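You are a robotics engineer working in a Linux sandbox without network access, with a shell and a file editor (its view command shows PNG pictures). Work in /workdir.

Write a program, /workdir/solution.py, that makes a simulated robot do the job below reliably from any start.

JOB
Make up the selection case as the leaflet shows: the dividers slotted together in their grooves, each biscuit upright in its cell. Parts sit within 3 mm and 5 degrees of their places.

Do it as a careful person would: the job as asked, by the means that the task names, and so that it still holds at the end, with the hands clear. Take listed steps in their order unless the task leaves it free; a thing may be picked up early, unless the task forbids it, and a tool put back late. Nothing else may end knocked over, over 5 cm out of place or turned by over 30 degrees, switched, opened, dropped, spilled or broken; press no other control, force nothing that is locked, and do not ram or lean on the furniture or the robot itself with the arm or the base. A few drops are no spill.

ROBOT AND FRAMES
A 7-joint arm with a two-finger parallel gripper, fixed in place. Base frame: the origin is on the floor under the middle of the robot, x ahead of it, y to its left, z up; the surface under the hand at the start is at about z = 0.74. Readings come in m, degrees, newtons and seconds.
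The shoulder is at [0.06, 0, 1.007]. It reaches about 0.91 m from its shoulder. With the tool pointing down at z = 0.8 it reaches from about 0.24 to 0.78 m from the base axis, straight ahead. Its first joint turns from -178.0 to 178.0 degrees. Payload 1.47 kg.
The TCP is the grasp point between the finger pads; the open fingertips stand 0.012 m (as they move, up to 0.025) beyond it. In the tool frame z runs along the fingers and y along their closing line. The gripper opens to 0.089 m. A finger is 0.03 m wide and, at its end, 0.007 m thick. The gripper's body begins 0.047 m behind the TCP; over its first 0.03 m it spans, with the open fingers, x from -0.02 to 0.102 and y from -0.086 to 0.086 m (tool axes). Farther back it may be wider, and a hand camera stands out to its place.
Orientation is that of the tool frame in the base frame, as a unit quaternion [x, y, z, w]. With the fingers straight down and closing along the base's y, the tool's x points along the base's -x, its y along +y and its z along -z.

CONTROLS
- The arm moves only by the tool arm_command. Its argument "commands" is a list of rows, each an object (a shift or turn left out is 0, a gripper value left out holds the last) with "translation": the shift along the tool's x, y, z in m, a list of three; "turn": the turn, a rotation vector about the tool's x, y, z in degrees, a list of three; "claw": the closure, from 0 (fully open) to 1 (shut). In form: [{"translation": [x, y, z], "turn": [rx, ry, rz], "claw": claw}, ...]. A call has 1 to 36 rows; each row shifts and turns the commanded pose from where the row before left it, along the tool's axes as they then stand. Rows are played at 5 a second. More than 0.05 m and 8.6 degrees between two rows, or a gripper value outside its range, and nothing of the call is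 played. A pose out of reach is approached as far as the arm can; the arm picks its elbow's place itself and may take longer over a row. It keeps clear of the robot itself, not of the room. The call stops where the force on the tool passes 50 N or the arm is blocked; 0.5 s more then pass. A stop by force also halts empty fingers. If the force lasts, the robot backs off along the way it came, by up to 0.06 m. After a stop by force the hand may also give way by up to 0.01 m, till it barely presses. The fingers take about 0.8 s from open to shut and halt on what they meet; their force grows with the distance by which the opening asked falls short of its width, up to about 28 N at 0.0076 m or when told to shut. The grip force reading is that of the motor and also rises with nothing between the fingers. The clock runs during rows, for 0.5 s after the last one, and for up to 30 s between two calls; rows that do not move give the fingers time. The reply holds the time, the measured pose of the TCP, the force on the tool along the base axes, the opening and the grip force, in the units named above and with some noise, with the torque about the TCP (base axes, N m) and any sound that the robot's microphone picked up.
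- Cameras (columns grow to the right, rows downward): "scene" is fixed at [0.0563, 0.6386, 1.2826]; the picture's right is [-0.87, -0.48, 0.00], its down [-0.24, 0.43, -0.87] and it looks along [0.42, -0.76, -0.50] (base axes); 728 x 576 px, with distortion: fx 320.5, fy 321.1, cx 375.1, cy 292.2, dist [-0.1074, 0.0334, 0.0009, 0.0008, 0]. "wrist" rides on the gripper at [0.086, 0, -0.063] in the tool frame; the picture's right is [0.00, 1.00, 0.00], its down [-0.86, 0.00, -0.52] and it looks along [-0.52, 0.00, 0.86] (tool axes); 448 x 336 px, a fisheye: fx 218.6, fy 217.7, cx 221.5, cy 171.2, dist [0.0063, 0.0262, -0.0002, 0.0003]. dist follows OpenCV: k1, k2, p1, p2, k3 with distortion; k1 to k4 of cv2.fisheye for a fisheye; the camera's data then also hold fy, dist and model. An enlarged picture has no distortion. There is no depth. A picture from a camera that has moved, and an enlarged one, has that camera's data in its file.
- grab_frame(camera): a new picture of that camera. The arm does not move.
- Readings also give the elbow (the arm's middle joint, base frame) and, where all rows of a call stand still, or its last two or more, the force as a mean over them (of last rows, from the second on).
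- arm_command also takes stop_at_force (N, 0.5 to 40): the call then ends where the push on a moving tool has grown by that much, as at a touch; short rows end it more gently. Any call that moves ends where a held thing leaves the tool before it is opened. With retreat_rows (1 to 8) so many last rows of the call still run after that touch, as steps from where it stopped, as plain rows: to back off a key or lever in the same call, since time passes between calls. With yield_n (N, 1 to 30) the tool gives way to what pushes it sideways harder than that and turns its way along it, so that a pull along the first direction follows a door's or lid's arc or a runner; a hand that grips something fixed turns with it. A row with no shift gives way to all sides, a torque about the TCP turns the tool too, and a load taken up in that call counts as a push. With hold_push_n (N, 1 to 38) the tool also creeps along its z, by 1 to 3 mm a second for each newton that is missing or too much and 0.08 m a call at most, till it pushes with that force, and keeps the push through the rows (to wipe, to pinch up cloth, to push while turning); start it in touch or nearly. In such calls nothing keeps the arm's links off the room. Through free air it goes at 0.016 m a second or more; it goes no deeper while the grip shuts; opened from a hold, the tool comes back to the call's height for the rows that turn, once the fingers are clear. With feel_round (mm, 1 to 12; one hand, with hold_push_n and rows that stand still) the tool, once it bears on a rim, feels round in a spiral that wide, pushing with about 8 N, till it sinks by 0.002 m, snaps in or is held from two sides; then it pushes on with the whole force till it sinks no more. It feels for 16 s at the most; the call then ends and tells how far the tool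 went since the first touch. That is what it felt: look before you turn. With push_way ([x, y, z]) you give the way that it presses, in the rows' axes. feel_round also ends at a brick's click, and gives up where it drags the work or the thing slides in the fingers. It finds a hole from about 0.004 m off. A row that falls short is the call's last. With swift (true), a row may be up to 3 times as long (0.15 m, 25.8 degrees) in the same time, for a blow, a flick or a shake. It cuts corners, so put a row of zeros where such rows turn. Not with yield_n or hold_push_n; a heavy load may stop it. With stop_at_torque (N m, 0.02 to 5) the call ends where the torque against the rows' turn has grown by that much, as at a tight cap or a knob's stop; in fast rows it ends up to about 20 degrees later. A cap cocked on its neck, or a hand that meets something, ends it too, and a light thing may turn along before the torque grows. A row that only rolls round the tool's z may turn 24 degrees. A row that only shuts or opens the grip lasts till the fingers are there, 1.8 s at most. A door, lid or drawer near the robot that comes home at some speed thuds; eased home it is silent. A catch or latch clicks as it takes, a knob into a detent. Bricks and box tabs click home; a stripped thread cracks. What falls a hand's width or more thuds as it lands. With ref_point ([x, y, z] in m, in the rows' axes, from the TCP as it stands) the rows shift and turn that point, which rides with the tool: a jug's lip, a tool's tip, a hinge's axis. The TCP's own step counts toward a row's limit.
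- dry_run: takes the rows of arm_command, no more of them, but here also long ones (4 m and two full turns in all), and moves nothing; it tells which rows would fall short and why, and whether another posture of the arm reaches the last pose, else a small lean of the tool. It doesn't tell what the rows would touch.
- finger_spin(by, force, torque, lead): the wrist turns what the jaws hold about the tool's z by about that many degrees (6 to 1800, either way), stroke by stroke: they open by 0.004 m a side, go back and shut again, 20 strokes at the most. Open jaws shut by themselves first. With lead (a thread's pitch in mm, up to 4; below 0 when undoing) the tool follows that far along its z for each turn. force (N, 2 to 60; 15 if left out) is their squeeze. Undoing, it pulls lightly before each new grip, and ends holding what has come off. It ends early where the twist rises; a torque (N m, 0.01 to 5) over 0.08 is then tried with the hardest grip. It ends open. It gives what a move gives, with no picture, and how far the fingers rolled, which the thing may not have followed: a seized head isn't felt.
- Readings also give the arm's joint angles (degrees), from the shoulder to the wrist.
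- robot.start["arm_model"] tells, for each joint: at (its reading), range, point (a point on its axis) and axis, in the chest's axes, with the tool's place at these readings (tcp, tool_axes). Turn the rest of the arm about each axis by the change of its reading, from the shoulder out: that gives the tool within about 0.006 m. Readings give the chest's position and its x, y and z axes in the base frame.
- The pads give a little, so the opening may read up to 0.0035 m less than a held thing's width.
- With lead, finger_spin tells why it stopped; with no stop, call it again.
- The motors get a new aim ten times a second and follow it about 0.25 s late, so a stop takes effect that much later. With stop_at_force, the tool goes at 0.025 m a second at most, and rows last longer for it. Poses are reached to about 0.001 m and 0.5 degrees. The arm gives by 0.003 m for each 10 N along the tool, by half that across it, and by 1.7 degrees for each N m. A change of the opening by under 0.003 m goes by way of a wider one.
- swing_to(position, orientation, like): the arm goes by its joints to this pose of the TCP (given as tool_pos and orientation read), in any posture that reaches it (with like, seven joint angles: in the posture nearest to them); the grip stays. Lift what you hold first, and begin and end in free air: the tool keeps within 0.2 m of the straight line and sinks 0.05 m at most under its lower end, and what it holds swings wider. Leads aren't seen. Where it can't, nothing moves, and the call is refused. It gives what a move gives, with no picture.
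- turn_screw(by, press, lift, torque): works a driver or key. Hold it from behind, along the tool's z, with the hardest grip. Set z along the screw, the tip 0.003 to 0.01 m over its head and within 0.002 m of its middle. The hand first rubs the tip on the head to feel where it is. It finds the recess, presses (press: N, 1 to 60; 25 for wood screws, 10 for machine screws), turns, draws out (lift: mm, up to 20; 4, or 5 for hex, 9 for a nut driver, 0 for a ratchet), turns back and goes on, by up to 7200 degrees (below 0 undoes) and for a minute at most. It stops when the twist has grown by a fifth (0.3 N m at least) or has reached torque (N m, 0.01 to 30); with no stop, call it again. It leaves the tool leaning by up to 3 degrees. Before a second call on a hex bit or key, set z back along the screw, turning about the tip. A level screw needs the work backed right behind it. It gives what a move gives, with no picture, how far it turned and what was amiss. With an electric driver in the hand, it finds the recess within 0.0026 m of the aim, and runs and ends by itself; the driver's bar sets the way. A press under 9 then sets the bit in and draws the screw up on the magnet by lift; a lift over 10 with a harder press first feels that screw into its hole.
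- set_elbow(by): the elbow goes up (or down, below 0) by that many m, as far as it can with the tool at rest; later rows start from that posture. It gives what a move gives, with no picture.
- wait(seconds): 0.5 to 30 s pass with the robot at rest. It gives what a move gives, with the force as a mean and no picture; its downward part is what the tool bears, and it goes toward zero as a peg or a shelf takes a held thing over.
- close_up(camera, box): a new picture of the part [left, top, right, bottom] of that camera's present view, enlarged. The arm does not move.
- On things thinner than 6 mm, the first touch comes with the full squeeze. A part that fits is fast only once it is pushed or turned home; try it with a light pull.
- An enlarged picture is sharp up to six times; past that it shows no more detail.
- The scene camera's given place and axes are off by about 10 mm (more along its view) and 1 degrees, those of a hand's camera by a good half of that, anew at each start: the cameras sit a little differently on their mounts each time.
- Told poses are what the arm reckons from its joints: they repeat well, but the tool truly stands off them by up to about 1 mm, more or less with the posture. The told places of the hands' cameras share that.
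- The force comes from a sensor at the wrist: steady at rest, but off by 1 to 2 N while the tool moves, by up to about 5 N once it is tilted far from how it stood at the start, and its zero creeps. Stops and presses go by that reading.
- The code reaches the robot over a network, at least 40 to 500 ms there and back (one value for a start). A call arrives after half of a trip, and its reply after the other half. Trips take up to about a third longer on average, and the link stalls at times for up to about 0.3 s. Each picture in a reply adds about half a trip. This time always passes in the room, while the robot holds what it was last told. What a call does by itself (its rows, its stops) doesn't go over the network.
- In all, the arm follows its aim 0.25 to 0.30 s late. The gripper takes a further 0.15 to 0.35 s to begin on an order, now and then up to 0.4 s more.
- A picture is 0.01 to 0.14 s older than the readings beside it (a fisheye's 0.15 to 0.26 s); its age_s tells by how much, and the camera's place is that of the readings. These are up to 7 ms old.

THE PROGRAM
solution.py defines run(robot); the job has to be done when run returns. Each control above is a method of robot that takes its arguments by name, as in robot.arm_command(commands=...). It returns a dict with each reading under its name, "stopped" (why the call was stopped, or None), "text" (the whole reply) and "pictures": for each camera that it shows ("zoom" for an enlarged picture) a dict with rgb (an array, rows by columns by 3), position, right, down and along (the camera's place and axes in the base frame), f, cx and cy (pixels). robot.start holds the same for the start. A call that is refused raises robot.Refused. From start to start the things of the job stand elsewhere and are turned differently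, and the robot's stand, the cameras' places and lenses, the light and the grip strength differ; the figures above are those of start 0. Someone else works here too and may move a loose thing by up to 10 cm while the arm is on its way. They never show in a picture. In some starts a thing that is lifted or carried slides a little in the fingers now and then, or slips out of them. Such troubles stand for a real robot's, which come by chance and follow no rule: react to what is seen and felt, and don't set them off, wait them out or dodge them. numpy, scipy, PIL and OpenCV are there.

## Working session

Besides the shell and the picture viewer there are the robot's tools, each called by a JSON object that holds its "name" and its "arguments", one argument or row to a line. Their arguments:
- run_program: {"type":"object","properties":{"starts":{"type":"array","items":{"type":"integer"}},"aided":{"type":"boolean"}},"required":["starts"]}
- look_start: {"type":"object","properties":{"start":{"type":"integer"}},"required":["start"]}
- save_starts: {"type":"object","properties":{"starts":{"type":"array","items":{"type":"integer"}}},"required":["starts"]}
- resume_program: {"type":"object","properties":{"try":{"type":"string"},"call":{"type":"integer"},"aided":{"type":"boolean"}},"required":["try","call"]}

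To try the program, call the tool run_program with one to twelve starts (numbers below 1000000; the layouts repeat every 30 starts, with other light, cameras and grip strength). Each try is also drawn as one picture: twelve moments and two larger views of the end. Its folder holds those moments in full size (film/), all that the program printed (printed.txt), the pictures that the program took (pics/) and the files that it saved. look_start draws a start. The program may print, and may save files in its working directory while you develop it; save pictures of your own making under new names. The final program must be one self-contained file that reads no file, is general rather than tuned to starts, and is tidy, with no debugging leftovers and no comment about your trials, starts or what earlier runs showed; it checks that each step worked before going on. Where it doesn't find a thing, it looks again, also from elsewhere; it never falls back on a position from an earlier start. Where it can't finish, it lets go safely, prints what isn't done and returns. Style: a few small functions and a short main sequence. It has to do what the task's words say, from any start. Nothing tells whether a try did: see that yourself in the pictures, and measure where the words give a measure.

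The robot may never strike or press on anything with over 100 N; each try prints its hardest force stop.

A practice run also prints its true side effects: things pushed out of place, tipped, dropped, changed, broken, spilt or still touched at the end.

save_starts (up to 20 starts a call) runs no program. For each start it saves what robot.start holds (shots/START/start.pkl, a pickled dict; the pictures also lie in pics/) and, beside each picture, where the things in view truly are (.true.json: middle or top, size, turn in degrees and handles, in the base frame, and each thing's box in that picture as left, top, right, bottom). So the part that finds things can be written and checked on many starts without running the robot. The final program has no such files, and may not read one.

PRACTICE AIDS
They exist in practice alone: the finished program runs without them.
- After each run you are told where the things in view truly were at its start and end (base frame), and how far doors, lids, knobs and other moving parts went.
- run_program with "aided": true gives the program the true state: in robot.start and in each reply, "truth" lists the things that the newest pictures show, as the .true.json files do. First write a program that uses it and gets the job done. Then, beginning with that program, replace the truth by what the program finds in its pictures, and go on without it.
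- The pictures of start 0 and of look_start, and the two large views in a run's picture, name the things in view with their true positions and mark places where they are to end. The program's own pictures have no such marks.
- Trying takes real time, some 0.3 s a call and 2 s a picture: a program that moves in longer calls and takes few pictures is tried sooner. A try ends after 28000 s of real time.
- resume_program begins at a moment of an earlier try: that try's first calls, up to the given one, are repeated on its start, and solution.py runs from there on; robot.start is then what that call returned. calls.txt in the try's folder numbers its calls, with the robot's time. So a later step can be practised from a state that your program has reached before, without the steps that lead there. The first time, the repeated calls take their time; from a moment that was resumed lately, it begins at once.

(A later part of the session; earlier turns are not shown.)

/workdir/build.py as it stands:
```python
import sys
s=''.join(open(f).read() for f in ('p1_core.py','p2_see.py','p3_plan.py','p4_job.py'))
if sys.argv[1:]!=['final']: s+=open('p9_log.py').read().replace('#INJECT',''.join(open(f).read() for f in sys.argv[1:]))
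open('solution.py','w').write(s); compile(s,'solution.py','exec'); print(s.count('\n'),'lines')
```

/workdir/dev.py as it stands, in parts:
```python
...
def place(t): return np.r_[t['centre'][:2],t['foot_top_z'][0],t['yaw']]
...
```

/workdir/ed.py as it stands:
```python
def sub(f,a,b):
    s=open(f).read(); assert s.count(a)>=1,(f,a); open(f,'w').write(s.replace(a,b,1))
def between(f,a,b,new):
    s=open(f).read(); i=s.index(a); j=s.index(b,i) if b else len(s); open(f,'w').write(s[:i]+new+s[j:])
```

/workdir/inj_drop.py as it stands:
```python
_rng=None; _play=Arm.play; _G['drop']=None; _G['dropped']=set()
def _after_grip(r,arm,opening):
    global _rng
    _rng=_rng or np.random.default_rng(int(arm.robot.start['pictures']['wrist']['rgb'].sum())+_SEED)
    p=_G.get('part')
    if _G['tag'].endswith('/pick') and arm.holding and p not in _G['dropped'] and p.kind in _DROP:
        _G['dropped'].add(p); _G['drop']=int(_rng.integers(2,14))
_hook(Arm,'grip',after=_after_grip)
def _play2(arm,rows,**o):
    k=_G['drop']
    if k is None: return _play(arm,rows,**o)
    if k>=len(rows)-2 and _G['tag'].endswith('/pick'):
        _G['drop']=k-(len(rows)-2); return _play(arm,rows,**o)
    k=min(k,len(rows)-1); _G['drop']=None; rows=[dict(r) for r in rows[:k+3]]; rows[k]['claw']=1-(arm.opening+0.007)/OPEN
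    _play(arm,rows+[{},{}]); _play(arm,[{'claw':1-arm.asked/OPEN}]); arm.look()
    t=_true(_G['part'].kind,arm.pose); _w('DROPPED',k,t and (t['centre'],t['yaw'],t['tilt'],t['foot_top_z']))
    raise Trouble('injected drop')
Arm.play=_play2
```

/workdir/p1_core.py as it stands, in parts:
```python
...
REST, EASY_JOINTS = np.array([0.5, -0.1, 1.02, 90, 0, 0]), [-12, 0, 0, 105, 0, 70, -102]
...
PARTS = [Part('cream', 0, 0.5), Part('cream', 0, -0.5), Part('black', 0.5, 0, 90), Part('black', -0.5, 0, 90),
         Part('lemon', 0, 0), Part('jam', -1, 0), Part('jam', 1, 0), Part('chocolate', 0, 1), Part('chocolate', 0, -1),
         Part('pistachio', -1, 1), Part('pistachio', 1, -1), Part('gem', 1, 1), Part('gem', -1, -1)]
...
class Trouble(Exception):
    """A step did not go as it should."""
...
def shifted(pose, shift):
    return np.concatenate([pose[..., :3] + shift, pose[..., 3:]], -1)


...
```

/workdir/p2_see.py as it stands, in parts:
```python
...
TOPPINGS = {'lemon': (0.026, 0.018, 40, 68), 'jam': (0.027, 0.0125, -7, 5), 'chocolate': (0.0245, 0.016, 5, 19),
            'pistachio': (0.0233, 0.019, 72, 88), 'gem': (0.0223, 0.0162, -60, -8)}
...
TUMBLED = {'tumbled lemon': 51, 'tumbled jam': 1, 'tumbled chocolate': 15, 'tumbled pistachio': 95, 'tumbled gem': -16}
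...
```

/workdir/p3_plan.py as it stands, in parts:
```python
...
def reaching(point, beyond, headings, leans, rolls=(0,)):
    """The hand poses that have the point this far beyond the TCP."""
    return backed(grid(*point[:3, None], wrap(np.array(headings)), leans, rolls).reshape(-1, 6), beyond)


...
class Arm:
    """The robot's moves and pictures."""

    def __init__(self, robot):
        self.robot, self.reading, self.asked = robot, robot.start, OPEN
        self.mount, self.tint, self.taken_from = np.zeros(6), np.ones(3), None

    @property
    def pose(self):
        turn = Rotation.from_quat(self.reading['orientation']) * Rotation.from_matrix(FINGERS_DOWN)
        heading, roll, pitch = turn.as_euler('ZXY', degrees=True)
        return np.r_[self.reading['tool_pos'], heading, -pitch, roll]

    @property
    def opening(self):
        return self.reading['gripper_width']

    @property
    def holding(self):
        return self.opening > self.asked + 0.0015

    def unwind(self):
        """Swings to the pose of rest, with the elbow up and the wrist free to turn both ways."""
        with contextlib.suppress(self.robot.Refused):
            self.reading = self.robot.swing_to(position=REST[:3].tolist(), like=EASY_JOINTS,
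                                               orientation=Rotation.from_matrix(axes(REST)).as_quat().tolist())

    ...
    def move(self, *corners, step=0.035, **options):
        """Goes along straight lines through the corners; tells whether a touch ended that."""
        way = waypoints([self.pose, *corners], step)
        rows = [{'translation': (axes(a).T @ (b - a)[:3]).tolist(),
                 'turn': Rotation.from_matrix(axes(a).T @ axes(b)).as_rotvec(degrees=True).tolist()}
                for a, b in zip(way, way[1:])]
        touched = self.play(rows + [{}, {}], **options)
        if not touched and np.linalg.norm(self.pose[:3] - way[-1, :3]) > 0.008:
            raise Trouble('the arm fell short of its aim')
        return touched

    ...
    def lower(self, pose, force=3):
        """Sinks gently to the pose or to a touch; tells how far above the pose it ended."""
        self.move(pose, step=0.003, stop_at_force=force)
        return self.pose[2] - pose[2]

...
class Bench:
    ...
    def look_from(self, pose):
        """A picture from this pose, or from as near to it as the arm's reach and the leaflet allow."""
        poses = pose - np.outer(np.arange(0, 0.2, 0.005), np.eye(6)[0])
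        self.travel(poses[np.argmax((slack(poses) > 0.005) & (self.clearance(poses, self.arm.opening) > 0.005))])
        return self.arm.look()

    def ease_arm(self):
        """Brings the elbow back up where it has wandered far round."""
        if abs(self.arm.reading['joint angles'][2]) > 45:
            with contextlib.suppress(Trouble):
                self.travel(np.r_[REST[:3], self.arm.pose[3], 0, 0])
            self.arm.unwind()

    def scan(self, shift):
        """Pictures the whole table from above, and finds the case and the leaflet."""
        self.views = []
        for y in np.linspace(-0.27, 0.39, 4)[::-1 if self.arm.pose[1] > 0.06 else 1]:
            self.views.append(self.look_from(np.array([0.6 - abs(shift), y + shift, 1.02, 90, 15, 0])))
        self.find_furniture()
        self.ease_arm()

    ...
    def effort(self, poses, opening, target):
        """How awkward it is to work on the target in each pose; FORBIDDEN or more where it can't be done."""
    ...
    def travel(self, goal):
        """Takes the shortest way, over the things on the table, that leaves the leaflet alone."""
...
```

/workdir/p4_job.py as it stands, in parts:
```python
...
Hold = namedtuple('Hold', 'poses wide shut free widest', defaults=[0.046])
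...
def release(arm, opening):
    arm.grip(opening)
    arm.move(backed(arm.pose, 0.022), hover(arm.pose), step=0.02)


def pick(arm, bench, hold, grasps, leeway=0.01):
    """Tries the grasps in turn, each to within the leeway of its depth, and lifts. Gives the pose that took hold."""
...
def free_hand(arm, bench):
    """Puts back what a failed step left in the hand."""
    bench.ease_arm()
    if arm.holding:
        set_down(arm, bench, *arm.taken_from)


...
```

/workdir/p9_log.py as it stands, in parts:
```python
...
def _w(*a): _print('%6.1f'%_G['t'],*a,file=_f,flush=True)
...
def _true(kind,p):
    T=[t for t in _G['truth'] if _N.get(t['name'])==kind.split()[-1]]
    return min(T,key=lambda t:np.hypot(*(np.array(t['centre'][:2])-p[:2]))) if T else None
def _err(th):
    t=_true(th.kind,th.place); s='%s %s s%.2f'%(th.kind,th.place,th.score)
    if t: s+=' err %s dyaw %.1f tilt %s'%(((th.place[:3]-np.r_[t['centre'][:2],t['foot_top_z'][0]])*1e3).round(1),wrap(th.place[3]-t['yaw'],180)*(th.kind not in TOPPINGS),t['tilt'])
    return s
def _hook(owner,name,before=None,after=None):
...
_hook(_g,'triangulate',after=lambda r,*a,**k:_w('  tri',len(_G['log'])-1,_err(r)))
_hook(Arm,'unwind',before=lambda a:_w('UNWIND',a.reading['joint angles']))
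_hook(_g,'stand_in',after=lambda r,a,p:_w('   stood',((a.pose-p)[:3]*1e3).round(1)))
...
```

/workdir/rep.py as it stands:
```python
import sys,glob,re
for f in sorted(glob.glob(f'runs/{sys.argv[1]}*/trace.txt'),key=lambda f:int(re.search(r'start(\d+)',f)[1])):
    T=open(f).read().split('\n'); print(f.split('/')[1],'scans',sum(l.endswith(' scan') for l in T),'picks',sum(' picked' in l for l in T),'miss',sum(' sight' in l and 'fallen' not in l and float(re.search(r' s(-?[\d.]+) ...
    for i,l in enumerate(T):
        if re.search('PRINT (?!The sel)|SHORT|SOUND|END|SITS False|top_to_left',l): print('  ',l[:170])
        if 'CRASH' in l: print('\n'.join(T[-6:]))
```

```bash
cd /workdir && grep UNWIND runs/024_start41/trace.txt; python3 - <<'E'
from ed import *
sub('p3_plan.py','''        self.mount, self.tint, self.taken_from = np.zeros(6), np.ones(3), None
''','''        self.mount, self.tint, self.taken_from, self.stuck = np.zeros(6), np.ones(3), None, False
''')
sub('p3_plan.py','''    def unwind(self):
        """Swings to the pose of rest, with the elbow up and the wrist free to turn both ways."""
''','''    @property
    def strained(self):
        """Whether the arm has fallen short, its elbow has wandered far round or its wrist has bent over."""
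        _, _, upper_arm, _, forearm, wrist, _ = self.reading['joint angles']
        return self.stuck or abs(upper_arm) > 45 or abs(forearm) > 90 or wrist < 0

    def unwind(self):
        """Swings to the pose of rest, with the elbow up and the wrist free to turn both ways."""
        self.stuck = False
''')
sub('p3_plan.py','''            raise Trouble('the arm fell short''','''            self.stuck = True
            raise Trouble('the arm fell short''')
between('p3_plan.py','    def ease_arm(','    def scan(','''    def ease_arm(self):
        """Takes a strained arm up into free air and unwinds it."""
        if self.arm.strained:
            with contextlib.suppress(Trouble):
                self.travel(np.r_[REST[:3], self.arm.pose[3:]])
            self.arm.unwind()

''')
sub('p9_log.py',"_hook(Arm,'unwind',before=lambda a:_w('UNWIND',a.reading['joint angles']))","_hook(Arm,'unwind',before=lambda a:_w('UNWIND',a.pose.round(2),a.reading['joint angles']),after=lambda r,a:a.strained and _w('PRINT REFUSED SWING'))")
E
cat > inj_tumble.py <<'E'
# dev: knocks over some loose biscuits first, then installs only those (no dividers)
def _tumble(arm,bench):
    rng=np.random.default_rng(int(arm.robot.start['pictures']['wrist']['rgb'].sum())); kinds=[]
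    for kind in rng.permutation(list(TOPPINGS)):
        kind=str(kind); best=None
        for t in bench.loose:
            if t.kind!=kind or t.score<0.33: continue
            H=range(-150,151,10); c=t.place[:3]+0.02*Z
            e=bench.effort(reaching(c,0.016,H,[-25]),0.054,t.place)+bench.effort(reaching(c,0.016,H,[55]),0.054,t.place)+rng.uniform(0,20,len(H))
            if best is None or e.min()<best[0]: best=(e.min(),t.place,H[e.argmin()])
        if not best or best[0]>170 or len(kinds)>=3: continue
        _,p,h=best
        try:
            for k in range(int(rng.integers(1,3))):
                a,b=reaching(p[:3]+0.017*Z,0.016,[h],[-25,55])
                pick(arm,bench,Hold(None,0.054,0.033,0.054),[a])
                arm.move(shifted(b,0.02*Z)); arm.lower(shifted(b,-0.004*Z),force=2); release(arm,0.054); bench.ease_arm()
                bench.look_from(np.r_[p[:2],0.86,h,0,0]); t=_true(kind,p); p=np.r_[t['centre'][:2],t['foot_top_z'][0],0]
            _w('PRINT TUMBLED',kind,p,h,t['tilt']); kinds.append(kind)
        except Trouble as e: _w('PRINT tumble failed',e); free_hand(arm,bench)
    PARTS[:]=[p for p in PARTS if p.kind in kinds]; bench.loose=[]
_hook(_g,'get_ready',after=lambda r,a,b:_tumble(a,b))
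_hook(_g,'approach',after=lambda r,*a:r and r.kind in TUMBLED and _w('  top_to_left CUP',_err(r)))
E
python3 build.py inj_tumble.py
```

```text
   0.0 UNWIND [-32.3, 1.1, -0.9, 108.2, 0.0, 70.7, 146.8]
 264.9 UNWIND [84.7, 22.6, -107.9, 112.8, 21.8, 75.6, -25.6]
 695.3 UNWIND [13.2, 30.9, -43.4, 74.4, -159.0, -82.6, 87.1]
1181 lines
```

{"name": "run_program", "arguments": {
  "starts": [120,123,127,131,134,136],
  "aided": true
}}

```text
start 120: the program ran to its end; ended at 800 s after 419 calls; force stops 0; side effects: none; picture: runs/025_start120/film.png
truly, at the start (base frame, m): selection case middle [0.597, 0.047, 0.755], turned -98.0 degrees; cream divider middle [0.568, 0.287, 0.76], turned -66.0 degrees; cream divider middle [0.605, 0.303, 0.76], turned -66.0 degrees; black divider middle [0.641, 0.319, 0.76], turned -66.0 degrees; black divider middle [0.678, 0.335, 0.76], turned -66.0 degrees; iced gem middle [0.652, -0.277, 0.757], turned 69.0 degrees; chocolate cup middle [0.36, 0.091, 0.754], turned -144.0 degrees; pistachio macaron middle [0.786, -0.192, 0.754], turned 39.0 degrees; jam drop middle [0.329, -0.243, 0.754], turned 66.0 degrees; lemon round middle [0.82, -0.29, 0.754], turned -80.0 degrees; jam drop middle [0.529, -0.131, 0.757], turned -56.0 degrees; pistachio macaron middle [0.687, -0.13, 0.757], turned -33.0 degrees; chocolate cup middle [0.402, -0.166, 0.754], turned 4.0 degrees; iced gem middle [0.412, -0.012, 0.754], turned 157.0 degrees; baking tray middle [0.593, -0.202, 0.744], turned -90.0 degrees
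truly, at the end (base frame, m): selection case middle [0.583, 0.046, 0.755], turned -98.0 degrees; cream divider middle [0.568, 0.287, 0.76], turned -66.0 degrees; cream divider middle [0.605, 0.303, 0.76], turned -66.0 degrees; black divider middle [0.641, 0.319, 0.76], turned -66.0 degrees; black divider middle [0.678, 0.335, 0.76], turned -66.0 degrees; iced gem middle [0.53, 0.116, 0.759], turned 65.0 degrees; chocolate cup middle [0.521, 0.056, 0.759], turned -153.0 degrees; pistachio macaron middle [0.786, -0.192, 0.754], turned 39.0 degrees; jam drop middle [0.574, -0.016, 0.759], turned 58.0 degrees; lemon round middle [0.82, -0.29, 0.754], turned -80.0 degrees; jam drop middle [0.592, 0.107, 0.759], turned 41.0 degrees; pistachio macaron middle [0.686, -0.124, 0.757], turned -32.0 degrees; chocolate cup middle [0.645, 0.038, 0.759], turned 149.0 degrees; iced gem middle [0.638, -0.024, 0.759], turned -55.0 degrees; baking tray middle [0.594, -0.198, 0.744], turned -89.0 degrees

start 123: the program ran to its end; ended at 712 s after 369 calls; force stops 0; side effects: none; picture: runs/025_start123/film.png
truly, at the start (base frame, m): selection case middle [0.52, 0.055, 0.755], turned -79.0 degrees; cream divider middle [0.585, 0.308, 0.76], turned -103.0 degrees; cream divider middle [0.624, 0.299, 0.76], turned -103.0 degrees; black divider middle [0.663, 0.29, 0.76], turned -103.0 degrees; black divider middle [0.702, 0.281, 0.76], turned -103.0 degrees; iced gem middle [0.594, -0.185, 0.757], turned 3.0 degrees; chocolate cup middle [0.52, -0.132, 0.757], turned 127.0 degrees; pistachio macaron middle [0.671, -0.114, 0.757], turned -133.0 degrees; jam drop middle [0.804, -0.248, 0.754], turned -8.0 degrees; lemon round middle [0.546, -0.256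, 0.757], turned -115.0 degrees; jam drop middle [0.689, -0.026, 0.754], turned -131.0 degrees; pistachio macaron middle [0.575, -0.338, 0.754], turned 118.0 degrees; chocolate cup middle [0.365, -0.284, 0.754], turned 36.0 degrees; iced gem middle [0.397, -0.108, 0.754], turned 75.0 degrees; divider rack middle [0.643, 0.294, 0.748], turned -103.0 degrees
truly, at the end (base frame, m): selection case middle [0.521, 0.053, 0.755], turned -80.0 degrees; cream divider middle [0.585, 0.308, 0.76], turned -103.0 degrees; cream divider middle [0.624, 0.299, 0.76], turned -103.0 degrees; black divider middle [0.663, 0.29, 0.76], turned -103.0 degrees; black divider middle [0.702, 0.281, 0.76], turned -103.0 degrees; iced gem middle [0.592, 0.003, 0.759], turned 165.0 degrees; chocolate cup middle [0.519, -0.135, 0.757], turned 126.0 degrees; pistachio macaron middle [0.571, 0.125, 0.759], turned 44.0 degrees; jam drop middle [0.804, -0.248, 0.754], turned -8.0 degrees; lemon round middle [0.522, 0.053, 0.759], turned -104.0 degrees; jam drop middle [0.689, -0.026, 0.754], turned -131.0 degrees; pistachio macaron middle [0.47, -0.017, 0.759], turned -172.0 degrees; chocolate cup middle [0.365, -0.284, 0.754], turned 36.0 degrees; iced gem middle [0.449, 0.104, 0.759], turned 87.0 degrees; baking tray middle [0.594, -0.206, 0.744], turned -90.0 degrees; selection leaflet middle [0.869, 0.041, 0.873], turned -88.0 degrees

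start 127: the program ran to its end; ended at 878 s after 409 calls; force stops 0; side effects: none; picture: runs/025_start127/film.png
truly, at the start (base frame, m): selection case middle [0.63, 0.256, 0.755], turned -87.0 degrees; cream divider middle [0.422, 0.475, 0.76], turned -70.0 degrees; cream divider middle [0.459, 0.489, 0.76], turned -70.0 degrees; black divider middle [0.497, 0.503, 0.76], turned -70.0 degrees; black divider middle [0.534, 0.517, 0.76], turned -70.0 degrees; iced gem middle [0.527, 0.069, 0.757], turned 131.0 degrees; chocolate cup middle [0.343, 0.077, 0.754], turned 148.0 degrees; pistachio macaron middle [0.59, 0.002, 0.757], turned -96.0 degrees; jam drop middle [0.561, -0.077, 0.757], turned -150.0 degrees; lemon round middle [0.809, -0.048, 0.754], turned 48.0 degrees; jam drop middle [0.407, -0.048, 0.754], turned -66.0 degrees; pistachio macaron middle [0.38, 0.184, 0.754], turned 172.0 degrees; chocolate cup middle [0.604, 0.062, 0.757], turned 90.0 degrees; iced gem middle [0.657, -0.038, 0.757], turned -98.0 degrees; baking tray middle [0.593, -0.002, 0.744], turned -90.0 degrees
truly, at the end (base frame, m): selection case middle [0.636, 0.257, 0.755], turned -87.0 degrees; cream divider middle [0.422, 0.475, 0.76], turned -70.0 degrees; cream divider middle [0.459, 0.489, 0.76], turned -70.0 degrees; black divider middle [0.497, 0.503, 0.76], turned -70.0 degrees; black divider middle [0.534, 0.517, 0.76], turned -70.0 degrees; iced gem middle [0.7, 0.197, 0.759], turned -17.0 degrees; chocolate cup middle [0.343, 0.077, 0.754], turned 148.0 degrees; pistachio macaron middle [0.577, 0.191, 0.759], turned -94.0 degrees; jam drop middle [0.639, 0.196, 0.759], turned -146.0 degrees; lemon round middle [0.809, -0.048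, 0.754], turned 48.0 degrees; jam drop middle [0.633, 0.318, 0.759], turned 162.0 degrees; pistachio macaron middle [0.694, 0.322, 0.759], turned 26.0 degrees; chocolate cup middle [0.611, 0.058, 0.757], turned 91.0 degrees; iced gem middle [0.571, 0.316, 0.759], turned -97.0 degrees; baking tray middle [0.6, -0.008, 0.744], turned -89.0 degrees

start 131: the program ran to its end; ended at 864 s after 419 calls; force stops 0; side effects: none; picture: runs/025_start131/film.png
truly, at the start (base frame, m): selection case middle [0.656, 0.055, 0.755], turned -95.0 degrees; cream divider middle [0.602, 0.279, 0.76], turned -84.0 degrees; cream divider middle [0.641, 0.283, 0.76], turned -84.0 degrees; black divider middle [0.681, 0.287, 0.76], turned -84.0 degrees; black divider middle [0.721, 0.291, 0.76], turned -84.0 degrees; iced gem middle [0.727, -0.227, 0.757], turned -39.0 degrees; chocolate cup middle [0.483, 0.205, 0.754], turned -93.0 degrees; pistachio macaron middle [0.568, -0.27, 0.757], turned 7.0 degrees; jam drop middle [0.464, -0.266, 0.754], turned -155.0 degrees; lemon round middle [0.427, -0.123, 0.754], turned 161.0 degrees; jam drop middle [0.713, -0.111, 0.757], turned 141.0 degrees; pistachio macaron middle [0.443, -0.028, 0.754], turned -85.0 degrees; chocolate cup middle [0.589, -0.2, 0.757], turned -97.0 degrees; iced gem middle [0.922, -0.128, 0.754], turned 53.0 degrees; divider rack middle [0.661, 0.285, 0.748], turned -84.0 degrees; fuse cap middle [0.578, 0.461, 0.751], turned 90.0 degrees
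truly, at the end (base frame, m): selection case middle [0.653, 0.055, 0.755], turned -95.0 degrees; cream divider middle [0.602, 0.279, 0.76], turned -84.0 degrees; cream divider middle [0.641, 0.283, 0.76], turned -84.0 degrees; black divider middle [0.681, 0.287, 0.76], turned -84.0 degrees; black divider middle [0.721, 0.291, 0.76], turned -84.0 degrees; iced gem middle [0.738, -0.208, 0.757], turned -42.0 degrees; chocolate cup middle [0.715, 0.048, 0.759], turned 175.0 degrees; pistachio macaron middle [0.58, -0.242, 0.757], turned 5.0 degrees; jam drop middle [0.658, 0.116, 0.759], turned -5.0 degrees; lemon round middle [0.654, 0.055, 0.759], turned -75.0 degrees; jam drop middle [0.648, -0.007, 0.759], turned 138.0 degrees; pistachio macaron middle [0.511, 0.04, 0.754], turned -84.0 degrees; chocolate cup middle [0.592, 0.061, 0.759], turned -106.0 degrees; iced gem middle [0.922, -0.128, 0.754], turned 53.0 degrees; baking tray middle [0.656, -0.182, 0.744], turned -94.0 degrees

start 134: the program ran to its end; ended at 776 s after 374 calls; force stops 0; side effects: none; picture: runs/025_start134/film.png
truly, at the start (base frame, m): selection case middle [0.693, 0.096, 0.755], turned -97.0 degrees; cream divider middle [0.627, 0.319, 0.76], turned -88.0 degrees; cream divider middle [0.667, 0.32, 0.76], turned -88.0 degrees; black divider middle [0.707, 0.322, 0.76], turned -88.0 degrees; black divider middle [0.747, 0.323, 0.76], turned -88.0 degrees; iced gem middle [0.899, -0.18, 0.754], turned 89.0 degrees; chocolate cup middle [0.611, -0.14, 0.757], turned 105.0 degrees; pistachio macaron middle [0.865, -0.248, 0.754], turned 30.0 degrees; jam drop middle [0.47, 0.022, 0.754], turned 151.0 degrees; lemon round middle [0.693, -0.162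, 0.757], turned -96.0 degrees; jam drop middle [0.458, -0.051, 0.754], turned 10.0 degrees; pistachio macaron middle [0.499, -0.253, 0.754], turned -156.0 degrees; chocolate cup middle [0.509, 0.136, 0.754], turned -12.0 degrees; iced gem middle [0.766, -0.082, 0.757], turned 26.0 degrees; baking tray middle [0.693, -0.152, 0.744], turned -90.0 degrees
truly, at the end (base frame, m): selection case middle [0.695, 0.096, 0.755], turned -97.0 degrees; cream divider middle [0.627, 0.319, 0.76], turned -88.0 degrees; cream divider middle [0.667, 0.32, 0.76], turned -88.0 degrees; black divider middle [0.707, 0.322, 0.76], turned -88.0 degrees; black divider middle [0.747, 0.323, 0.76], turned -88.0 degrees; iced gem middle [0.899, -0.18, 0.754], turned 89.0 degrees; chocolate cup middle [0.756, 0.089, 0.759], turned -75.0 degrees; pistachio macaron middle [0.627, 0.041, 0.759], turned 26.0 degrees; jam drop middle [0.688, 0.034, 0.759], turned 143.0 degrees; lemon round middle [0.709, -0.164, 0.757], turned -93.0 degrees; jam drop middle [0.702, 0.157, 0.759], turned -4.0 degrees; pistachio macaron middle [0.765, 0.149, 0.759], turned -115.0 degrees; chocolate cup middle [0.634, 0.104, 0.759], turned -19.0 degrees; iced gem middle [0.775, -0.081, 0.757], turned 29.0 degrees; baking tray middle [0.705, -0.154, 0.744], turned -87.0 degrees

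start 136: the program ran to its end; ended at 678 s after 360 calls; force stops 0; side effects: none; picture: runs/025_start136/film.png
truly, at the start (base frame, m): selection case middle [0.514, 0.248, 0.755], turned -96.0 degrees; cream divider middle [0.451, 0.538, 0.76], turned -109.0 degrees; cream divider middle [0.488, 0.525, 0.76], turned -109.0 degrees; black divider middle [0.526, 0.512, 0.76], turned -109.0 degrees; black divider middle [0.564, 0.498, 0.76], turned -109.0 degrees; iced gem middle [0.4, -0.061, 0.754], turned 72.0 degrees; chocolate cup middle [0.579, 0.083, 0.757], turned -110.0 degrees; pistachio macaron middle [0.676, 0.052, 0.757], turned -141.0 degrees; jam drop middle [0.367, 0.059, 0.754], turned -114.0 degrees; lemon round middle [0.577, -0.139, 0.754], turned 32.0 degrees; jam drop middle [0.663, 0.143, 0.754], turned 83.0 degrees; pistachio macaron middle [0.566, -0.014, 0.757], turned -49.0 degrees; chocolate cup middle [0.437, 0.08, 0.754], turned 133.0 degrees; iced gem middle [0.676, 0.304, 0.754], turned 158.0 degrees; divider rack middle [0.507, 0.518, 0.748], turned -109.0 degrees; baking tray middle [0.593, -0.002, 0.744], turned -90.0 degrees
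truly, at the end (base frame, m): selection case middle [0.508, 0.25, 0.755], turned -95.0 degrees; cream divider middle [0.451, 0.538, 0.76], turned -109.0 degrees; cream divider middle [0.488, 0.525, 0.76], turned -109.0 degrees; black divider middle [0.526, 0.512, 0.76], turned -109.0 degrees; black divider middle [0.564, 0.498, 0.76], turned -109.0 degrees; iced gem middle [0.564, 0.183, 0.759], turned -23.0 degrees; chocolate cup middle [0.447, 0.255, 0.759], turned -113.0 degrees; pistachio macaron middle [0.442, 0.194, 0.759], turned -146.0 degrees; jam drop middle [0.367, 0.059, 0.754], turned -114.0 degrees; lemon round middle [0.577, -0.139, 0.754], turned 32.0 degrees; jam drop middle [0.663, 0.143, 0.754], turned 83.0 degrees; pistachio macaron middle [0.576, 0.306, 0.759], turned 52.0 degrees; chocolate cup middle [0.57, 0.244, 0.759], turned 29.0 degrees; iced gem middle [0.453, 0.315, 0.759], turned 114.0 degrees; baking tray middle [0.593, -0.004, 0.744], turned -90.0 degrees
```

```bash
cd /workdir && python3 rep.py 025 | grep -v "END" | sed 's/ biscuit for place//; s/top_to_left //; s/  */ /g; s/dyaw [-0-9.]* //' | cut -c1-110; grep -c UNWIND runs/025*/trace.txt | tr '\n' ' '
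```

```text
025_start120 scans 6 picks 19 miss 12
 81.3 PRINT TUMBLED gem [ 0.414 -0.005 0.74 0. ] -70 180
 145.9 PRINT TUMBLED chocolate [ 0.396 -0.164 0.74 0. ] -40 180
 174.6 PRINT TUMBLED jam [ 0.53 -0.132 0.733 0. ] -20 82
 260.3 CUP tumbled jam [ 0.5341 -0.1331 0.742 160.1891] s0.20 err [ 4.1 -1.1 9. ] tilt 82
 293.7 CUP tumbled jam [ 0.645 -0.2106 0.74 0. ] s0.20 err [-0. 0.4 -4. ] tilt 180
 327.2 CUP tumbled jam [ 0.6504 -0.2106 0.74 -179.6274] s0.20 err [-8.6 0.4 7. ] tilt 105
 334.5 PRINT jam (1, 0): the fingers did not get hold of it
 364.6 CUP tumbled jam [ 0.6524 -0.2105 0.742 179.9753] s0.20 err [-6.6 0.5 9. ] tilt 105
 468.9 CUP tumbled chocolate [ 0.3974 -0.1618 0.742 0. ] s0.20 err [1.4 2.2 2. ] tilt 180
 502.2 CUP tumbled chocolate [ 0.5844 -0.1371 0.74 -177.9468] s0.20 err [-7.6 -0.1 2. ] tilt 105
 624.1 CUP tumbled gem [ 0.416 -0.0054 0.742 0. ] s0.20 err [ 2. -0.4 2. ] tilt 180
 648.3 PRINT REFUSED SWING
 654.5 SHORT time_s: 654.5
 654.5 PRINT gem (-1, -1): the arm fell short of its aim
 683.7 CUP tumbled gem [ 0.737 -0.0047 0.742 178.085 ] s0.20 err [-5. 0.3 13. ] tilt 105
 717.6 CUP tumbled gem [ 0.7385 0.014 0.74 178.0944] s0.20 err [-7.5 1. 11. ] tilt 82
025_start123 scans 3 picks 18 miss 4
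 98.5 PRINT TUMBLED pistachio [ 0.668 -0.106 0.741 0. ] -80 168
 163.8 PRINT TUMBLED lemon [ 0.542 -0.244 0.744 0. ] -90 180
 229.9 PRINT TUMBLED gem [ 0.588 -0.171 0.744 0. ] -80 180
 265.9 CUP tumbled lemon [ 0.5302 -0.2466 0.742 -162.0682] s0.20 err [-11.8 -2.6 -2. ] tilt 180
 300.7 CUP tumbled lemon [ 0.641 -0.2286 0.74 -173.9794] s0.20 err [-10. -0.6 2. ] tilt 105
 401.4 CUP tumbled pistachio [ 0.6654 -0.1084 0.742 0. ] s0.20 err [-2.6 -2.4 1. ] tilt 168
 434.5 CUP tumbled pistachio [ 0.5961 -0.113 0.74 -165.0254] s0.20 err [-8.9 -3. 7. ] tilt 105
 568.9 CUP tumbled gem [ 0.5884 -0.1747 0.742 0. ] s0.20 err [ 0.4 0.3 -2. ] tilt 180
 604.4 CUP tumbled gem [ 0.6298 -0.1413 0.74 -177.6354] s0.20 err [-17.2 -0.3 2. ] tilt 82
 667.6 SITS False gem [ 2.2 0.3 -0.3] s0.29
025_start127 scans 4 picks 20 miss 7
 91.3 PRINT TUMBLED pistachio [0.378 0.19 0.74 0. ] -70 180
 154.6 PRINT TUMBLED gem [0.519 0.079 0.744 0. ] -60 180
 208.3 PRINT TUMBLED jam [ 0.409 -0.041 0.74 0. ] -70 180
 285.0 CUP tumbled jam [ 0.4104 -0.0402 0.742 0. ] s0.20 err [1.4 0.8 2. ] tilt 180
 321.9 CUP tumbled jam [ 0.5248 0.009 0.74 -179.7433] s0.20 err [-7.2 1. 2. ] tilt 105
 470.9 CUP tumbled pistachio [0.4048 0.1098 0.742 0. ] s0.20 err [1.8 0.8 2. ] tilt 180
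 508.5 CUP tumbled pistachio [ 0.5308 -0.005 0.74 -179.4023] s0.20 err [-6.2 -0. 7. ] tilt 105
 587.4 SITS False pistachio [-0.9 2.4 -0.7] s0.23
 704.1 CUP tumbled gem [0.5189 0.0797 0.742 0. ] s0.20 err [-0.1 0.7 -2. ] tilt 180
 744.5 CUP tumbled gem [ 0.4776 0.1916 0.74 -178.5084] s0.20 err [-5.4 0.6 6. ] tilt 105
 824.2 SITS False gem [-0.5 2.4 0. ] s0.25
025_start131 scans 4 picks 20 miss 11
 45.2 PRINT tumble failed the fingers did not get hold of it
 93.6 PRINT TUMBLED chocolate [0.488 0.211 0.74 0. ] -100 180
 163.8 PRINT TUMBLED lemon [ 0.422 -0.122 0.74 0. ] -60 180
 199.5 PRINT TUMBLED jam [ 0.464 -0.272 0.734 0. ] -80 82
 234.4 CUP tumbled lemon [ 0.4249 -0.1208 0.742 0. ] s0.20 err [2.9 1.2 2. ] tilt 180
 269.0 CUP tumbled lemon [ 0.5971 -0.1368 0.74 -178.235 ] s0.20 err [-6.9 -0.8 3. ] tilt 104
 412.9 CUP tumbled jam [ 0.4661 -0.2779 0.742 -80.5781] s0.20 err [ 2.1 -5.9 8. ] tilt 82
 450.5 CUP tumbled jam [ 0.6539 -0.2818 0.74 0. ] s0.20 err [ 0.9 -0.8 -4. ] tilt 180
 484.4 CUP tumbled jam [ 0.6848 -0.2777 0.74 0. ] s0.20 err [-0.2 -0.7 -4. ] tilt 180
 497.4 PRINT jam (1, 0): stopped in row 3: the held thing left the tool; the commanded pose is now the measure
 528.8 CUP tumbled jam [ 0.6853 -0.2768 0.742 0. ] s0.20 err [ 0.3 -0.8 -2. ] tilt 180
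 564.6 CUP tumbled jam [ 0.5023 -0.2776 0.74 178.9964] s0.20 err [-3.7 -0.6 0. ] tilt 180
 598.9 CUP tumbled jam [ 0.4662 -0.2773 0.74 179.9121] s0.20 err [-13.8 -0.3 6. ] tilt 82
 702.0 SITS False chocolate [-0.4 -2. 0.1] s0.46
 736.9 CUP tumbled chocolate [0.4911 0.2111 0.742 0. ] s0.20 err [3.1 0.1 2. ] tilt 180
 772.7 CUP tumbled chocolate [ 0.5215 0.3285 0.74 177.6717] s0.20 err [-5.5 1.5 6. ] tilt 105
025_start134 scans 5 picks 17 miss 11
 67.7 PRINT TUMBLED chocolate [ 0.603 -0.149 0.733 0. ] -50 82
 98.5 PRINT TUMBLED pistachio [ 0.505 -0.254 0.729 0. ] -30 82
 124.0 PRINT TUMBLED jam [ 0.453 -0.056 0.734 0. ] -100 82
 213.5 CUP tumbled jam [ 0.4516 -0.0662 0.742 -99.6302] s0.20 err [ -1.4 -10.2 8. ] tilt 82
 346.3 CUP tumbled chocolate [ 0.6052 -0.151 0.742 -49.0041] s0.20 err [ 2.2 -2. 9. ] tilt 82
 380.6 CUP tumbled chocolate [ 0.6088 -0.2128 0.74 -95.3597] s0.20 err [-1.2 -0.8 -4. ] tilt 180
 420.0 CUP tumbled chocolate [ 0.6034 -0.2128 0.74 -179.03 ] s0.20 err [-15.6 0.2 7. ] tilt 82
 571.5 CUP tumbled pistachio [ 0.5072 -0.2552 0.742 149.4668] s0.20 err [ 2.2 -1.2 13. ] tilt 82
 607.5 CUP tumbled pistachio [ 0.6102 -0.2125 0.74 -89.19 ] s0.20 err [ 0.2 1.5 -4. ] tilt 180
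 621.7 PRINT pistachio (1, -1): stopped in row 1: the held thing left the tool; the commanded pose is now the 
 654.7 CUP tumbled pistachio [ 0.509 -0.2536 0.742 0. ] s0.20 err [2. 0.4 2. ] tilt 180
 690.5 CUP tumbled pistachio [ 0.6304 -0.1494 0.74 178.5653] s0.20 err [-8.6 0.6 3. ] tilt 104
025_start136 scans 3 picks 17 miss 5
 55.9 PRINT TUMBLED pistachio [ 0.563 -0.015 0.733 0. ] -110 82
 115.8 PRINT TUMBLED gem [ 0.404 -0.053 0.74 0. ] -90 180
 139.4 PRINT TUMBLED chocolate [0.443 0.076 0.729 0. ] -70 82
 197.0 CUP tumbled chocolate [ 0.4464 0.0654 0.742 -71.3943] s0.20 err [ 3.4 -10.6 13. ] tilt 82
 306.8 CUP tumbled pistachio [ 0.5622 -0.0197 0.742 -109.4809] s0.20 err [-0.8 -4.7 9. ] tilt 82
 346.0 CUP tumbled pistachio [ 0.6344 -0.0191 0.74 0. ] s0.20 err [ 0.4 -0.1 -4. ] tilt 180
 379.4 CUP tumbled pistachio [ 0.6392 -0.0187 0.74 -177.9305] s0.20 err [-6.8 -0.7 7. ] tilt 105
 467.1 PRINT gem (1, 1): the fingers did not get hold of it
 525.0 CUP tumbled gem [ 0.4024 -0.0543 0.742 0. ] s0.20 err [-1.6 -1.3 2. ] tilt 180
 561.0 CUP tumbled gem [ 0.6396 -0.0116 0.74 -179.0106] s0.20 err [-14.4 -0.6 3. ] tilt 82
 638.2 SITS False chocolate [ 0.4 -2.2 0. ] s0.44
 644.0 SITS False chocolate [ 0.4 -2.3 -0.8] s0.55
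runs/025_start120/trace.txt:13 runs/025_start123/trace.txt:13 runs/025_start127/trace.txt:9 runs/025_start131/trace.txt:13 runs/025_start134/trace.txt:11 runs/025_start136/trace.txt:8 
```

```bash
cd /workdir && echo '_DROP=TOPPINGS; _SEED=1
_hook(_g,"approach",after=lambda r,*a:r and r.kind in TUMBLED and _w("  top_to_left CUP",_err(r)))' > inj_bis.py && python3 build.py inj_bis.py inj_drop.py
```

```text
1178 lines
```

{"name": "run_program", "arguments": {
  "starts": [121,122,125,128,132,135],
  "aided": true
}}

```text
start 121: the program ran to its end; ended at 952 s after 596 calls; force stops 0; side effects: none; picture: runs/026_start121/film.png
truly, at the start (base frame, m): selection case middle [0.594, 0.262, 0.755], turned -94.0 degrees; cream divider middle [0.533, 0.494, 0.76], turned -97.0 degrees; cream divider middle [0.572, 0.489, 0.76], turned -97.0 degrees; black divider middle [0.612, 0.484, 0.76], turned -97.0 degrees; black divider middle [0.652, 0.48, 0.76], turned -97.0 degrees; iced gem middle [0.428, 0.309, 0.754], turned 7.0 degrees; chocolate cup middle [0.356, 0.217, 0.754], turned -145.0 degrees; pistachio macaron middle [0.508, 0.075, 0.757], turned 169.0 degrees; jam drop middle [0.587, -0.146, 0.754], turned -158.0 degrees; lemon round middle [0.729, -0.124, 0.754], turned 49.0 degrees; jam drop middle [0.374, 0.059, 0.754], turned -135.0 degrees; pistachio macaron middle [0.764, -0.036, 0.754], turned 180.0 degrees; chocolate cup middle [0.434, -0.073, 0.754], turned -74.0 degrees; iced gem middle [0.607, 0.052, 0.757], turned 152.0 degrees; baking tray middle [0.593, -0.002, 0.744], turned -90.0 degrees
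truly, at the end (base frame, m): selection case middle [0.597, 0.262, 0.755], turned -94.0 degrees; cream divider middle [0.566, 0.264, 0.758], turned -94.0 degrees; cream divider middle [0.627, 0.26, 0.758], turned -94.0 degrees; black divider middle [0.595, 0.231, 0.758], turned 176.0 degrees; black divider middle [0.599, 0.292, 0.758], turned 176.0 degrees; iced gem middle [0.54, 0.328, 0.759], turned 6.0 degrees; chocolate cup middle [0.66, 0.258, 0.759], turned 166.0 degrees; pistachio macaron middle [0.532, 0.204, 0.759], turned 164.0 degrees; jam drop middle [0.594, 0.2, 0.759], turned -162.0 degrees; lemon round middle [0.597, 0.262, 0.759], turned 51.0 degrees; jam drop middle [0.602, 0.323, 0.759], turned -15.0 degrees; pistachio macaron middle [0.664, 0.319, 0.759], turned 170.0 degrees; chocolate cup middle [0.536, 0.266, 0.759], turned -84.0 degrees; iced gem middle [0.655, 0.196, 0.759], turned 141.0 degrees; baking tray middle [0.593, -0.002, 0.744], turned -90.0 degrees

start 122: the program ran to its end; ended at 1161 s after 648 calls; force stops 0; side effects: none; picture: runs/026_start122/film.png
truly, at the start (base frame, m): selection case middle [0.611, 0.048, 0.755], turned -77.0 degrees; cream divider middle [0.566, 0.282, 0.76], turned -85.0 degrees; cream divider middle [0.605, 0.286, 0.76], turned -85.0 degrees; black divider middle [0.645, 0.289, 0.76], turned -85.0 degrees; black divider middle [0.685, 0.293, 0.76], turned -85.0 degrees; iced gem middle [0.369, -0.186, 0.754], turned -41.0 degrees; chocolate cup middle [0.398, -0.309, 0.754], turned -53.0 degrees; pistachio macaron middle [0.536, -0.273, 0.757], turned 110.0 degrees; jam drop middle [0.416, -0.095, 0.754], turned 74.0 degrees; lemon round middle [0.63, -0.284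, 0.757], turned -7.0 degrees; jam drop middle [0.856, -0.208, 0.754], turned 109.0 degrees; pistachio macaron middle [0.428, 0.125, 0.754], turned -31.0 degrees; chocolate cup middle [0.443, 0.034, 0.754], turned 13.0 degrees; iced gem middle [0.596, -0.198, 0.757], turned 102.0 degrees; divider rack middle [0.625, 0.288, 0.748], turned -85.0 degrees; baking tray middle [0.593, -0.202, 0.744], turned -90.0 degrees
truly, at the end (base frame, m): selection case middle [0.611, 0.048, 0.755], turned -78.0 degrees; cream divider middle [0.58, 0.042, 0.758], turned -78.0 degrees; cream divider middle [0.641, 0.055, 0.758], turned -78.0 degrees; black divider middle [0.617, 0.018, 0.758], turned -167.0 degrees; black divider middle [0.604, 0.079, 0.758], turned 12.0 degrees; iced gem middle [0.538, 0.095, 0.759], turned -28.0 degrees; chocolate cup middle [0.672, 0.062, 0.759], turned -44.0 degrees; pistachio macaron middle [0.658, 0.123, 0.759], turned 114.0 degrees; jam drop middle [0.598, 0.109, 0.759], turned 91.0 degrees; lemon round middle [0.61, 0.048, 0.759], turned 1.0 degrees; jam drop middle [0.624, -0.013, 0.759], turned 160.0 degrees; pistachio macaron middle [0.563, -0.027, 0.759], turned -10.0 degrees; chocolate cup middle [0.551, 0.035, 0.759], turned 28.0 degrees; iced gem middle [0.684, 0.001, 0.759], turned 115.0 degrees; baking tray middle [0.593, -0.202, 0.744], turned -90.0 degrees; selection leaflet middle [0.848, 0.055, 0.873], turned -90.0 degrees

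start 125: the program ran to its end; ended at 1201 s after 596 calls; force stops 0; side effects: none; picture: runs/026_start125/film.png
truly, at the start (base frame, m): selection case middle [0.596, 0.208, 0.755], turned -90.0 degrees; cream divider middle [0.468, 0.462, 0.76], turned -97.0 degrees; cream divider middle [0.508, 0.457, 0.76], turned -97.0 degrees; black divider middle [0.548, 0.453, 0.76], turned -97.0 degrees; black divider middle [0.588, 0.448, 0.76], turned -97.0 degrees; iced gem middle [0.439, 0.187, 0.754], turned 117.0 degrees; chocolate cup middle [0.331, 0.026, 0.754], turned 0.0 degrees; pistachio macaron middle [0.852, -0.17, 0.754], turned -107.0 degrees; jam drop middle [0.563, -0.135, 0.757], turned -44.0 degrees; lemon round middle [0.69, -0.106, 0.757], turned -84.0 degrees; jam drop middle [0.363, 0.123, 0.754], turned 131.0 degrees; pistachio macaron middle [0.669, 0.03, 0.757], turned 11.0 degrees; chocolate cup middle [0.521, -0.009, 0.757], turned 5.0 degrees; iced gem middle [0.419, -0.05, 0.754], turned 12.0 degrees; baking tray middle [0.594, -0.045, 0.744], turned -90.0 degrees
truly, at the end (base frame, m): selection case middle [0.593, 0.208, 0.755], turned -90.0 degrees; cream divider middle [0.562, 0.208, 0.758], turned -90.0 degrees; cream divider middle [0.624, 0.208, 0.758], turned -90.0 degrees; black divider middle [0.593, 0.239, 0.758], turned -180.0 degrees; black divider middle [0.593, 0.177, 0.758], turned -180.0 degrees; iced gem middle [0.655, 0.146, 0.759], turned 118.0 degrees; chocolate cup middle [0.655, 0.209, 0.759], turned -2.0 degrees; pistachio macaron middle [0.852, -0.17, 0.754], turned -107.0 degrees; jam drop middle [0.592, 0.27, 0.759], turned -55.0 degrees; lemon round middle [0.593, 0.208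, 0.759], turned -50.0 degrees; jam drop middle [0.594, 0.146, 0.759], turned 128.0 degrees; pistachio macaron middle [0.531, 0.146, 0.759], turned 14.0 degrees; chocolate cup middle [0.531, 0.208, 0.759], turned 9.0 degrees; iced gem middle [0.532, 0.27, 0.759], turned 38.0 degrees; baking tray middle [0.594, -0.045, 0.744], turned -90.0 degrees

start 128: the program ran to its end; ended at 1361 s after 761 calls; force stops 0; side effects: none; picture: runs/026_start128/film.png
truly, at the start (base frame, m): selection case middle [0.499, 0.166, 0.755], turned -1.0 degrees; cream divider middle [0.572, 0.399, 0.76], turned -87.0 degrees; cream divider middle [0.612, 0.401, 0.76], turned -87.0 degrees; black divider middle [0.652, 0.402, 0.76], turned -87.0 degrees; black divider middle [0.692, 0.404, 0.76], turned -87.0 degrees; iced gem middle [0.361, -0.14, 0.754], turned 45.0 degrees; chocolate cup middle [0.576, -0.174, 0.757], turned -10.0 degrees; pistachio macaron middle [0.668, -0.053, 0.757], turned -175.0 degrees; jam drop middle [0.642, -0.179, 0.757], turned -66.0 degrees; lemon round middle [0.766, -0.235, 0.754], turned -168.0 degrees; jam drop middle [0.676, 0.105, 0.754], turned 20.0 degrees; pistachio macaron middle [0.552, -0.107, 0.757], turned 165.0 degrees; chocolate cup middle [0.44, -0.203, 0.754], turned 61.0 degrees; iced gem middle [0.817, -0.169, 0.754], turned -87.0 degrees; baking tray middle [0.593, -0.102, 0.744], turned -90.0 degrees
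truly, at the end (base frame, m): selection case middle [0.5, 0.165, 0.755], turned -1.0 degrees; cream divider middle [0.5, 0.134, 0.758], turned 179.0 degrees; cream divider middle [0.501, 0.196, 0.758], turned 179.0 degrees; black divider middle [0.469, 0.166, 0.758], turned -91.0 degrees; black divider middle [0.531, 0.164, 0.758], turned -91.0 degrees; iced gem middle [0.439, 0.105, 0.759], turned 45.0 degrees; chocolate cup middle [0.501, 0.104, 0.759], turned 27.0 degrees; pistachio macaron middle [0.44, 0.228, 0.759], turned -176.0 degrees; jam drop middle [0.563, 0.164, 0.759], turned -66.0 degrees; lemon round middle [0.502, 0.165, 0.759], turned -147.0 degrees; jam drop middle [0.439, 0.166, 0.759], turned 16.0 degrees; pistachio macaron middle [0.56, 0.101, 0.759], turned 32.0 degrees; chocolate cup middle [0.502, 0.227, 0.759], turned 59.0 degrees; iced gem middle [0.565, 0.226, 0.759], turned -118.0 degrees; baking tray middle [0.594, -0.102, 0.744], turned -90.0 degrees

start 132: the program ran to its end; ended at 1300 s after 708 calls; force stops 0; side effects: none; picture: runs/026_start132/film.png
truly, at the start (base frame, m): selection case middle [0.599, 0.097, 0.755], turned -88.0 degrees; cream divider middle [0.424, 0.343, 0.76], turned -82.0 degrees; cream divider middle [0.463, 0.348, 0.76], turned -82.0 degrees; black divider middle [0.503, 0.353, 0.76], turned -82.0 degrees; black divider middle [0.543, 0.359, 0.76], turned -82.0 degrees; iced gem middle [0.805, -0.103, 0.754], turned -165.0 degrees; chocolate cup middle [0.399, -0.135, 0.754], turned 112.0 degrees; pistachio macaron middle [0.662, -0.188, 0.757], turned 149.0 degrees; jam drop middle [0.52, -0.222, 0.757], turned -159.0 degrees; lemon round middle [0.373, 0.013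, 0.754], turned -126.0 degrees; jam drop middle [0.59, -0.116, 0.757], turned 84.0 degrees; pistachio macaron middle [0.524, -0.302, 0.754], turned -30.0 degrees; chocolate cup middle [0.385, 0.093, 0.754], turned -22.0 degrees; iced gem middle [0.516, -0.118, 0.757], turned 149.0 degrees; divider rack middle [0.483, 0.351, 0.748], turned -82.0 degrees; palm grip middle [0.468, 0.571, 0.753], turned 90.0 degrees
truly, at the end (base frame, m): selection case middle [0.599, 0.097, 0.755], turned -88.0 degrees; cream divider middle [0.63, 0.098, 0.758], turned -88.0 degrees; cream divider middle [0.568, 0.096, 0.758], turned -88.0 degrees; black divider middle [0.598, 0.127, 0.758], turned 2.0 degrees; black divider middle [0.6, 0.065, 0.758], turned 2.0 degrees; iced gem middle [0.536, 0.157, 0.759], turned -94.0 degrees; chocolate cup middle [0.537, 0.094, 0.759], turned 114.0 degrees; pistachio macaron middle [0.539, 0.033, 0.759], turned 147.0 degrees; jam drop middle [0.596, 0.157, 0.759], turned -144.0 degrees; lemon round middle [0.598, 0.097, 0.759], turned -110.0 degrees; jam drop middle [0.6, 0.034, 0.759], turned 81.0 degrees; pistachio macaron middle [0.659, 0.161, 0.759], turned -39.0 degrees; chocolate cup middle [0.662, 0.099, 0.759], turned -19.0 degrees; iced gem middle [0.538, 0.087, 0.786], turned 146.0 degrees; baking tray middle [0.593, -0.152, 0.744], turned -90.0 degrees

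start 135: the program ran to its end; ended at 909 s after 562 calls; force stops 0; side effects: none; picture: runs/026_start135/film.png
truly, at the start (base frame, m): selection case middle [0.582, 0.217, 0.755], turned -88.0 degrees; cream divider middle [0.507, 0.479, 0.76], turned -100.0 degrees; cream divider middle [0.546, 0.472, 0.76], turned -100.0 degrees; black divider middle [0.586, 0.465, 0.76], turned -100.0 degrees; black divider middle [0.625, 0.459, 0.76], turned -100.0 degrees; iced gem middle [0.672, 0.037, 0.757], turned 166.0 degrees; chocolate cup middle [0.575, -0.199, 0.754], turned -26.0 degrees; pistachio macaron middle [0.604, -0.047, 0.757], turned -154.0 degrees; jam drop middle [0.367, 0.069, 0.754], turned -100.0 degrees; lemon round middle [0.668, -0.139, 0.757], turned 15.0 degrees; jam drop middle [0.439, -0.029, 0.754], turned -148.0 degrees; pistachio macaron middle [0.671, -0.053, 0.757], turned -173.0 degrees; chocolate cup middle [0.785, -0.083, 0.754], turned 176.0 degrees; iced gem middle [0.416, 0.166, 0.754], turned -52.0 degrees; baking tray middle [0.593, -0.052, 0.744], turned -90.0 degrees
truly, at the end (base frame, m): selection case middle [0.581, 0.217, 0.755], turned -88.0 degrees; cream divider middle [0.55, 0.216, 0.758], turned -88.0 degrees; cream divider middle [0.613, 0.218, 0.758], turned -88.0 degrees; black divider middle [0.582, 0.186, 0.758], turned -178.0 degrees; black divider middle [0.58, 0.248, 0.758], turned -178.0 degrees; iced gem middle [0.516, 0.276, 0.759], turned -173.0 degrees; chocolate cup middle [0.642, 0.219, 0.759], turned -28.0 degrees; pistachio macaron middle [0.641, 0.281, 0.759], turned -151.0 degrees; jam drop middle [0.584, 0.154, 0.759], turned -100.0 degrees; lemon round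 middle [0.58, 0.216, 0.759], turned 81.0 degrees; jam drop middle [0.582, 0.2, 0.786], turned -147.0 degrees; pistachio macaron middle [0.522, 0.153, 0.759], turned -155.0 degrees; chocolate cup middle [0.518, 0.214, 0.759], turned -111.0 degrees; iced gem middle [0.646, 0.157, 0.759], turned -57.0 degrees; baking tray middle [0.593, -0.052, 0.744], turned -90.0 degrees
```

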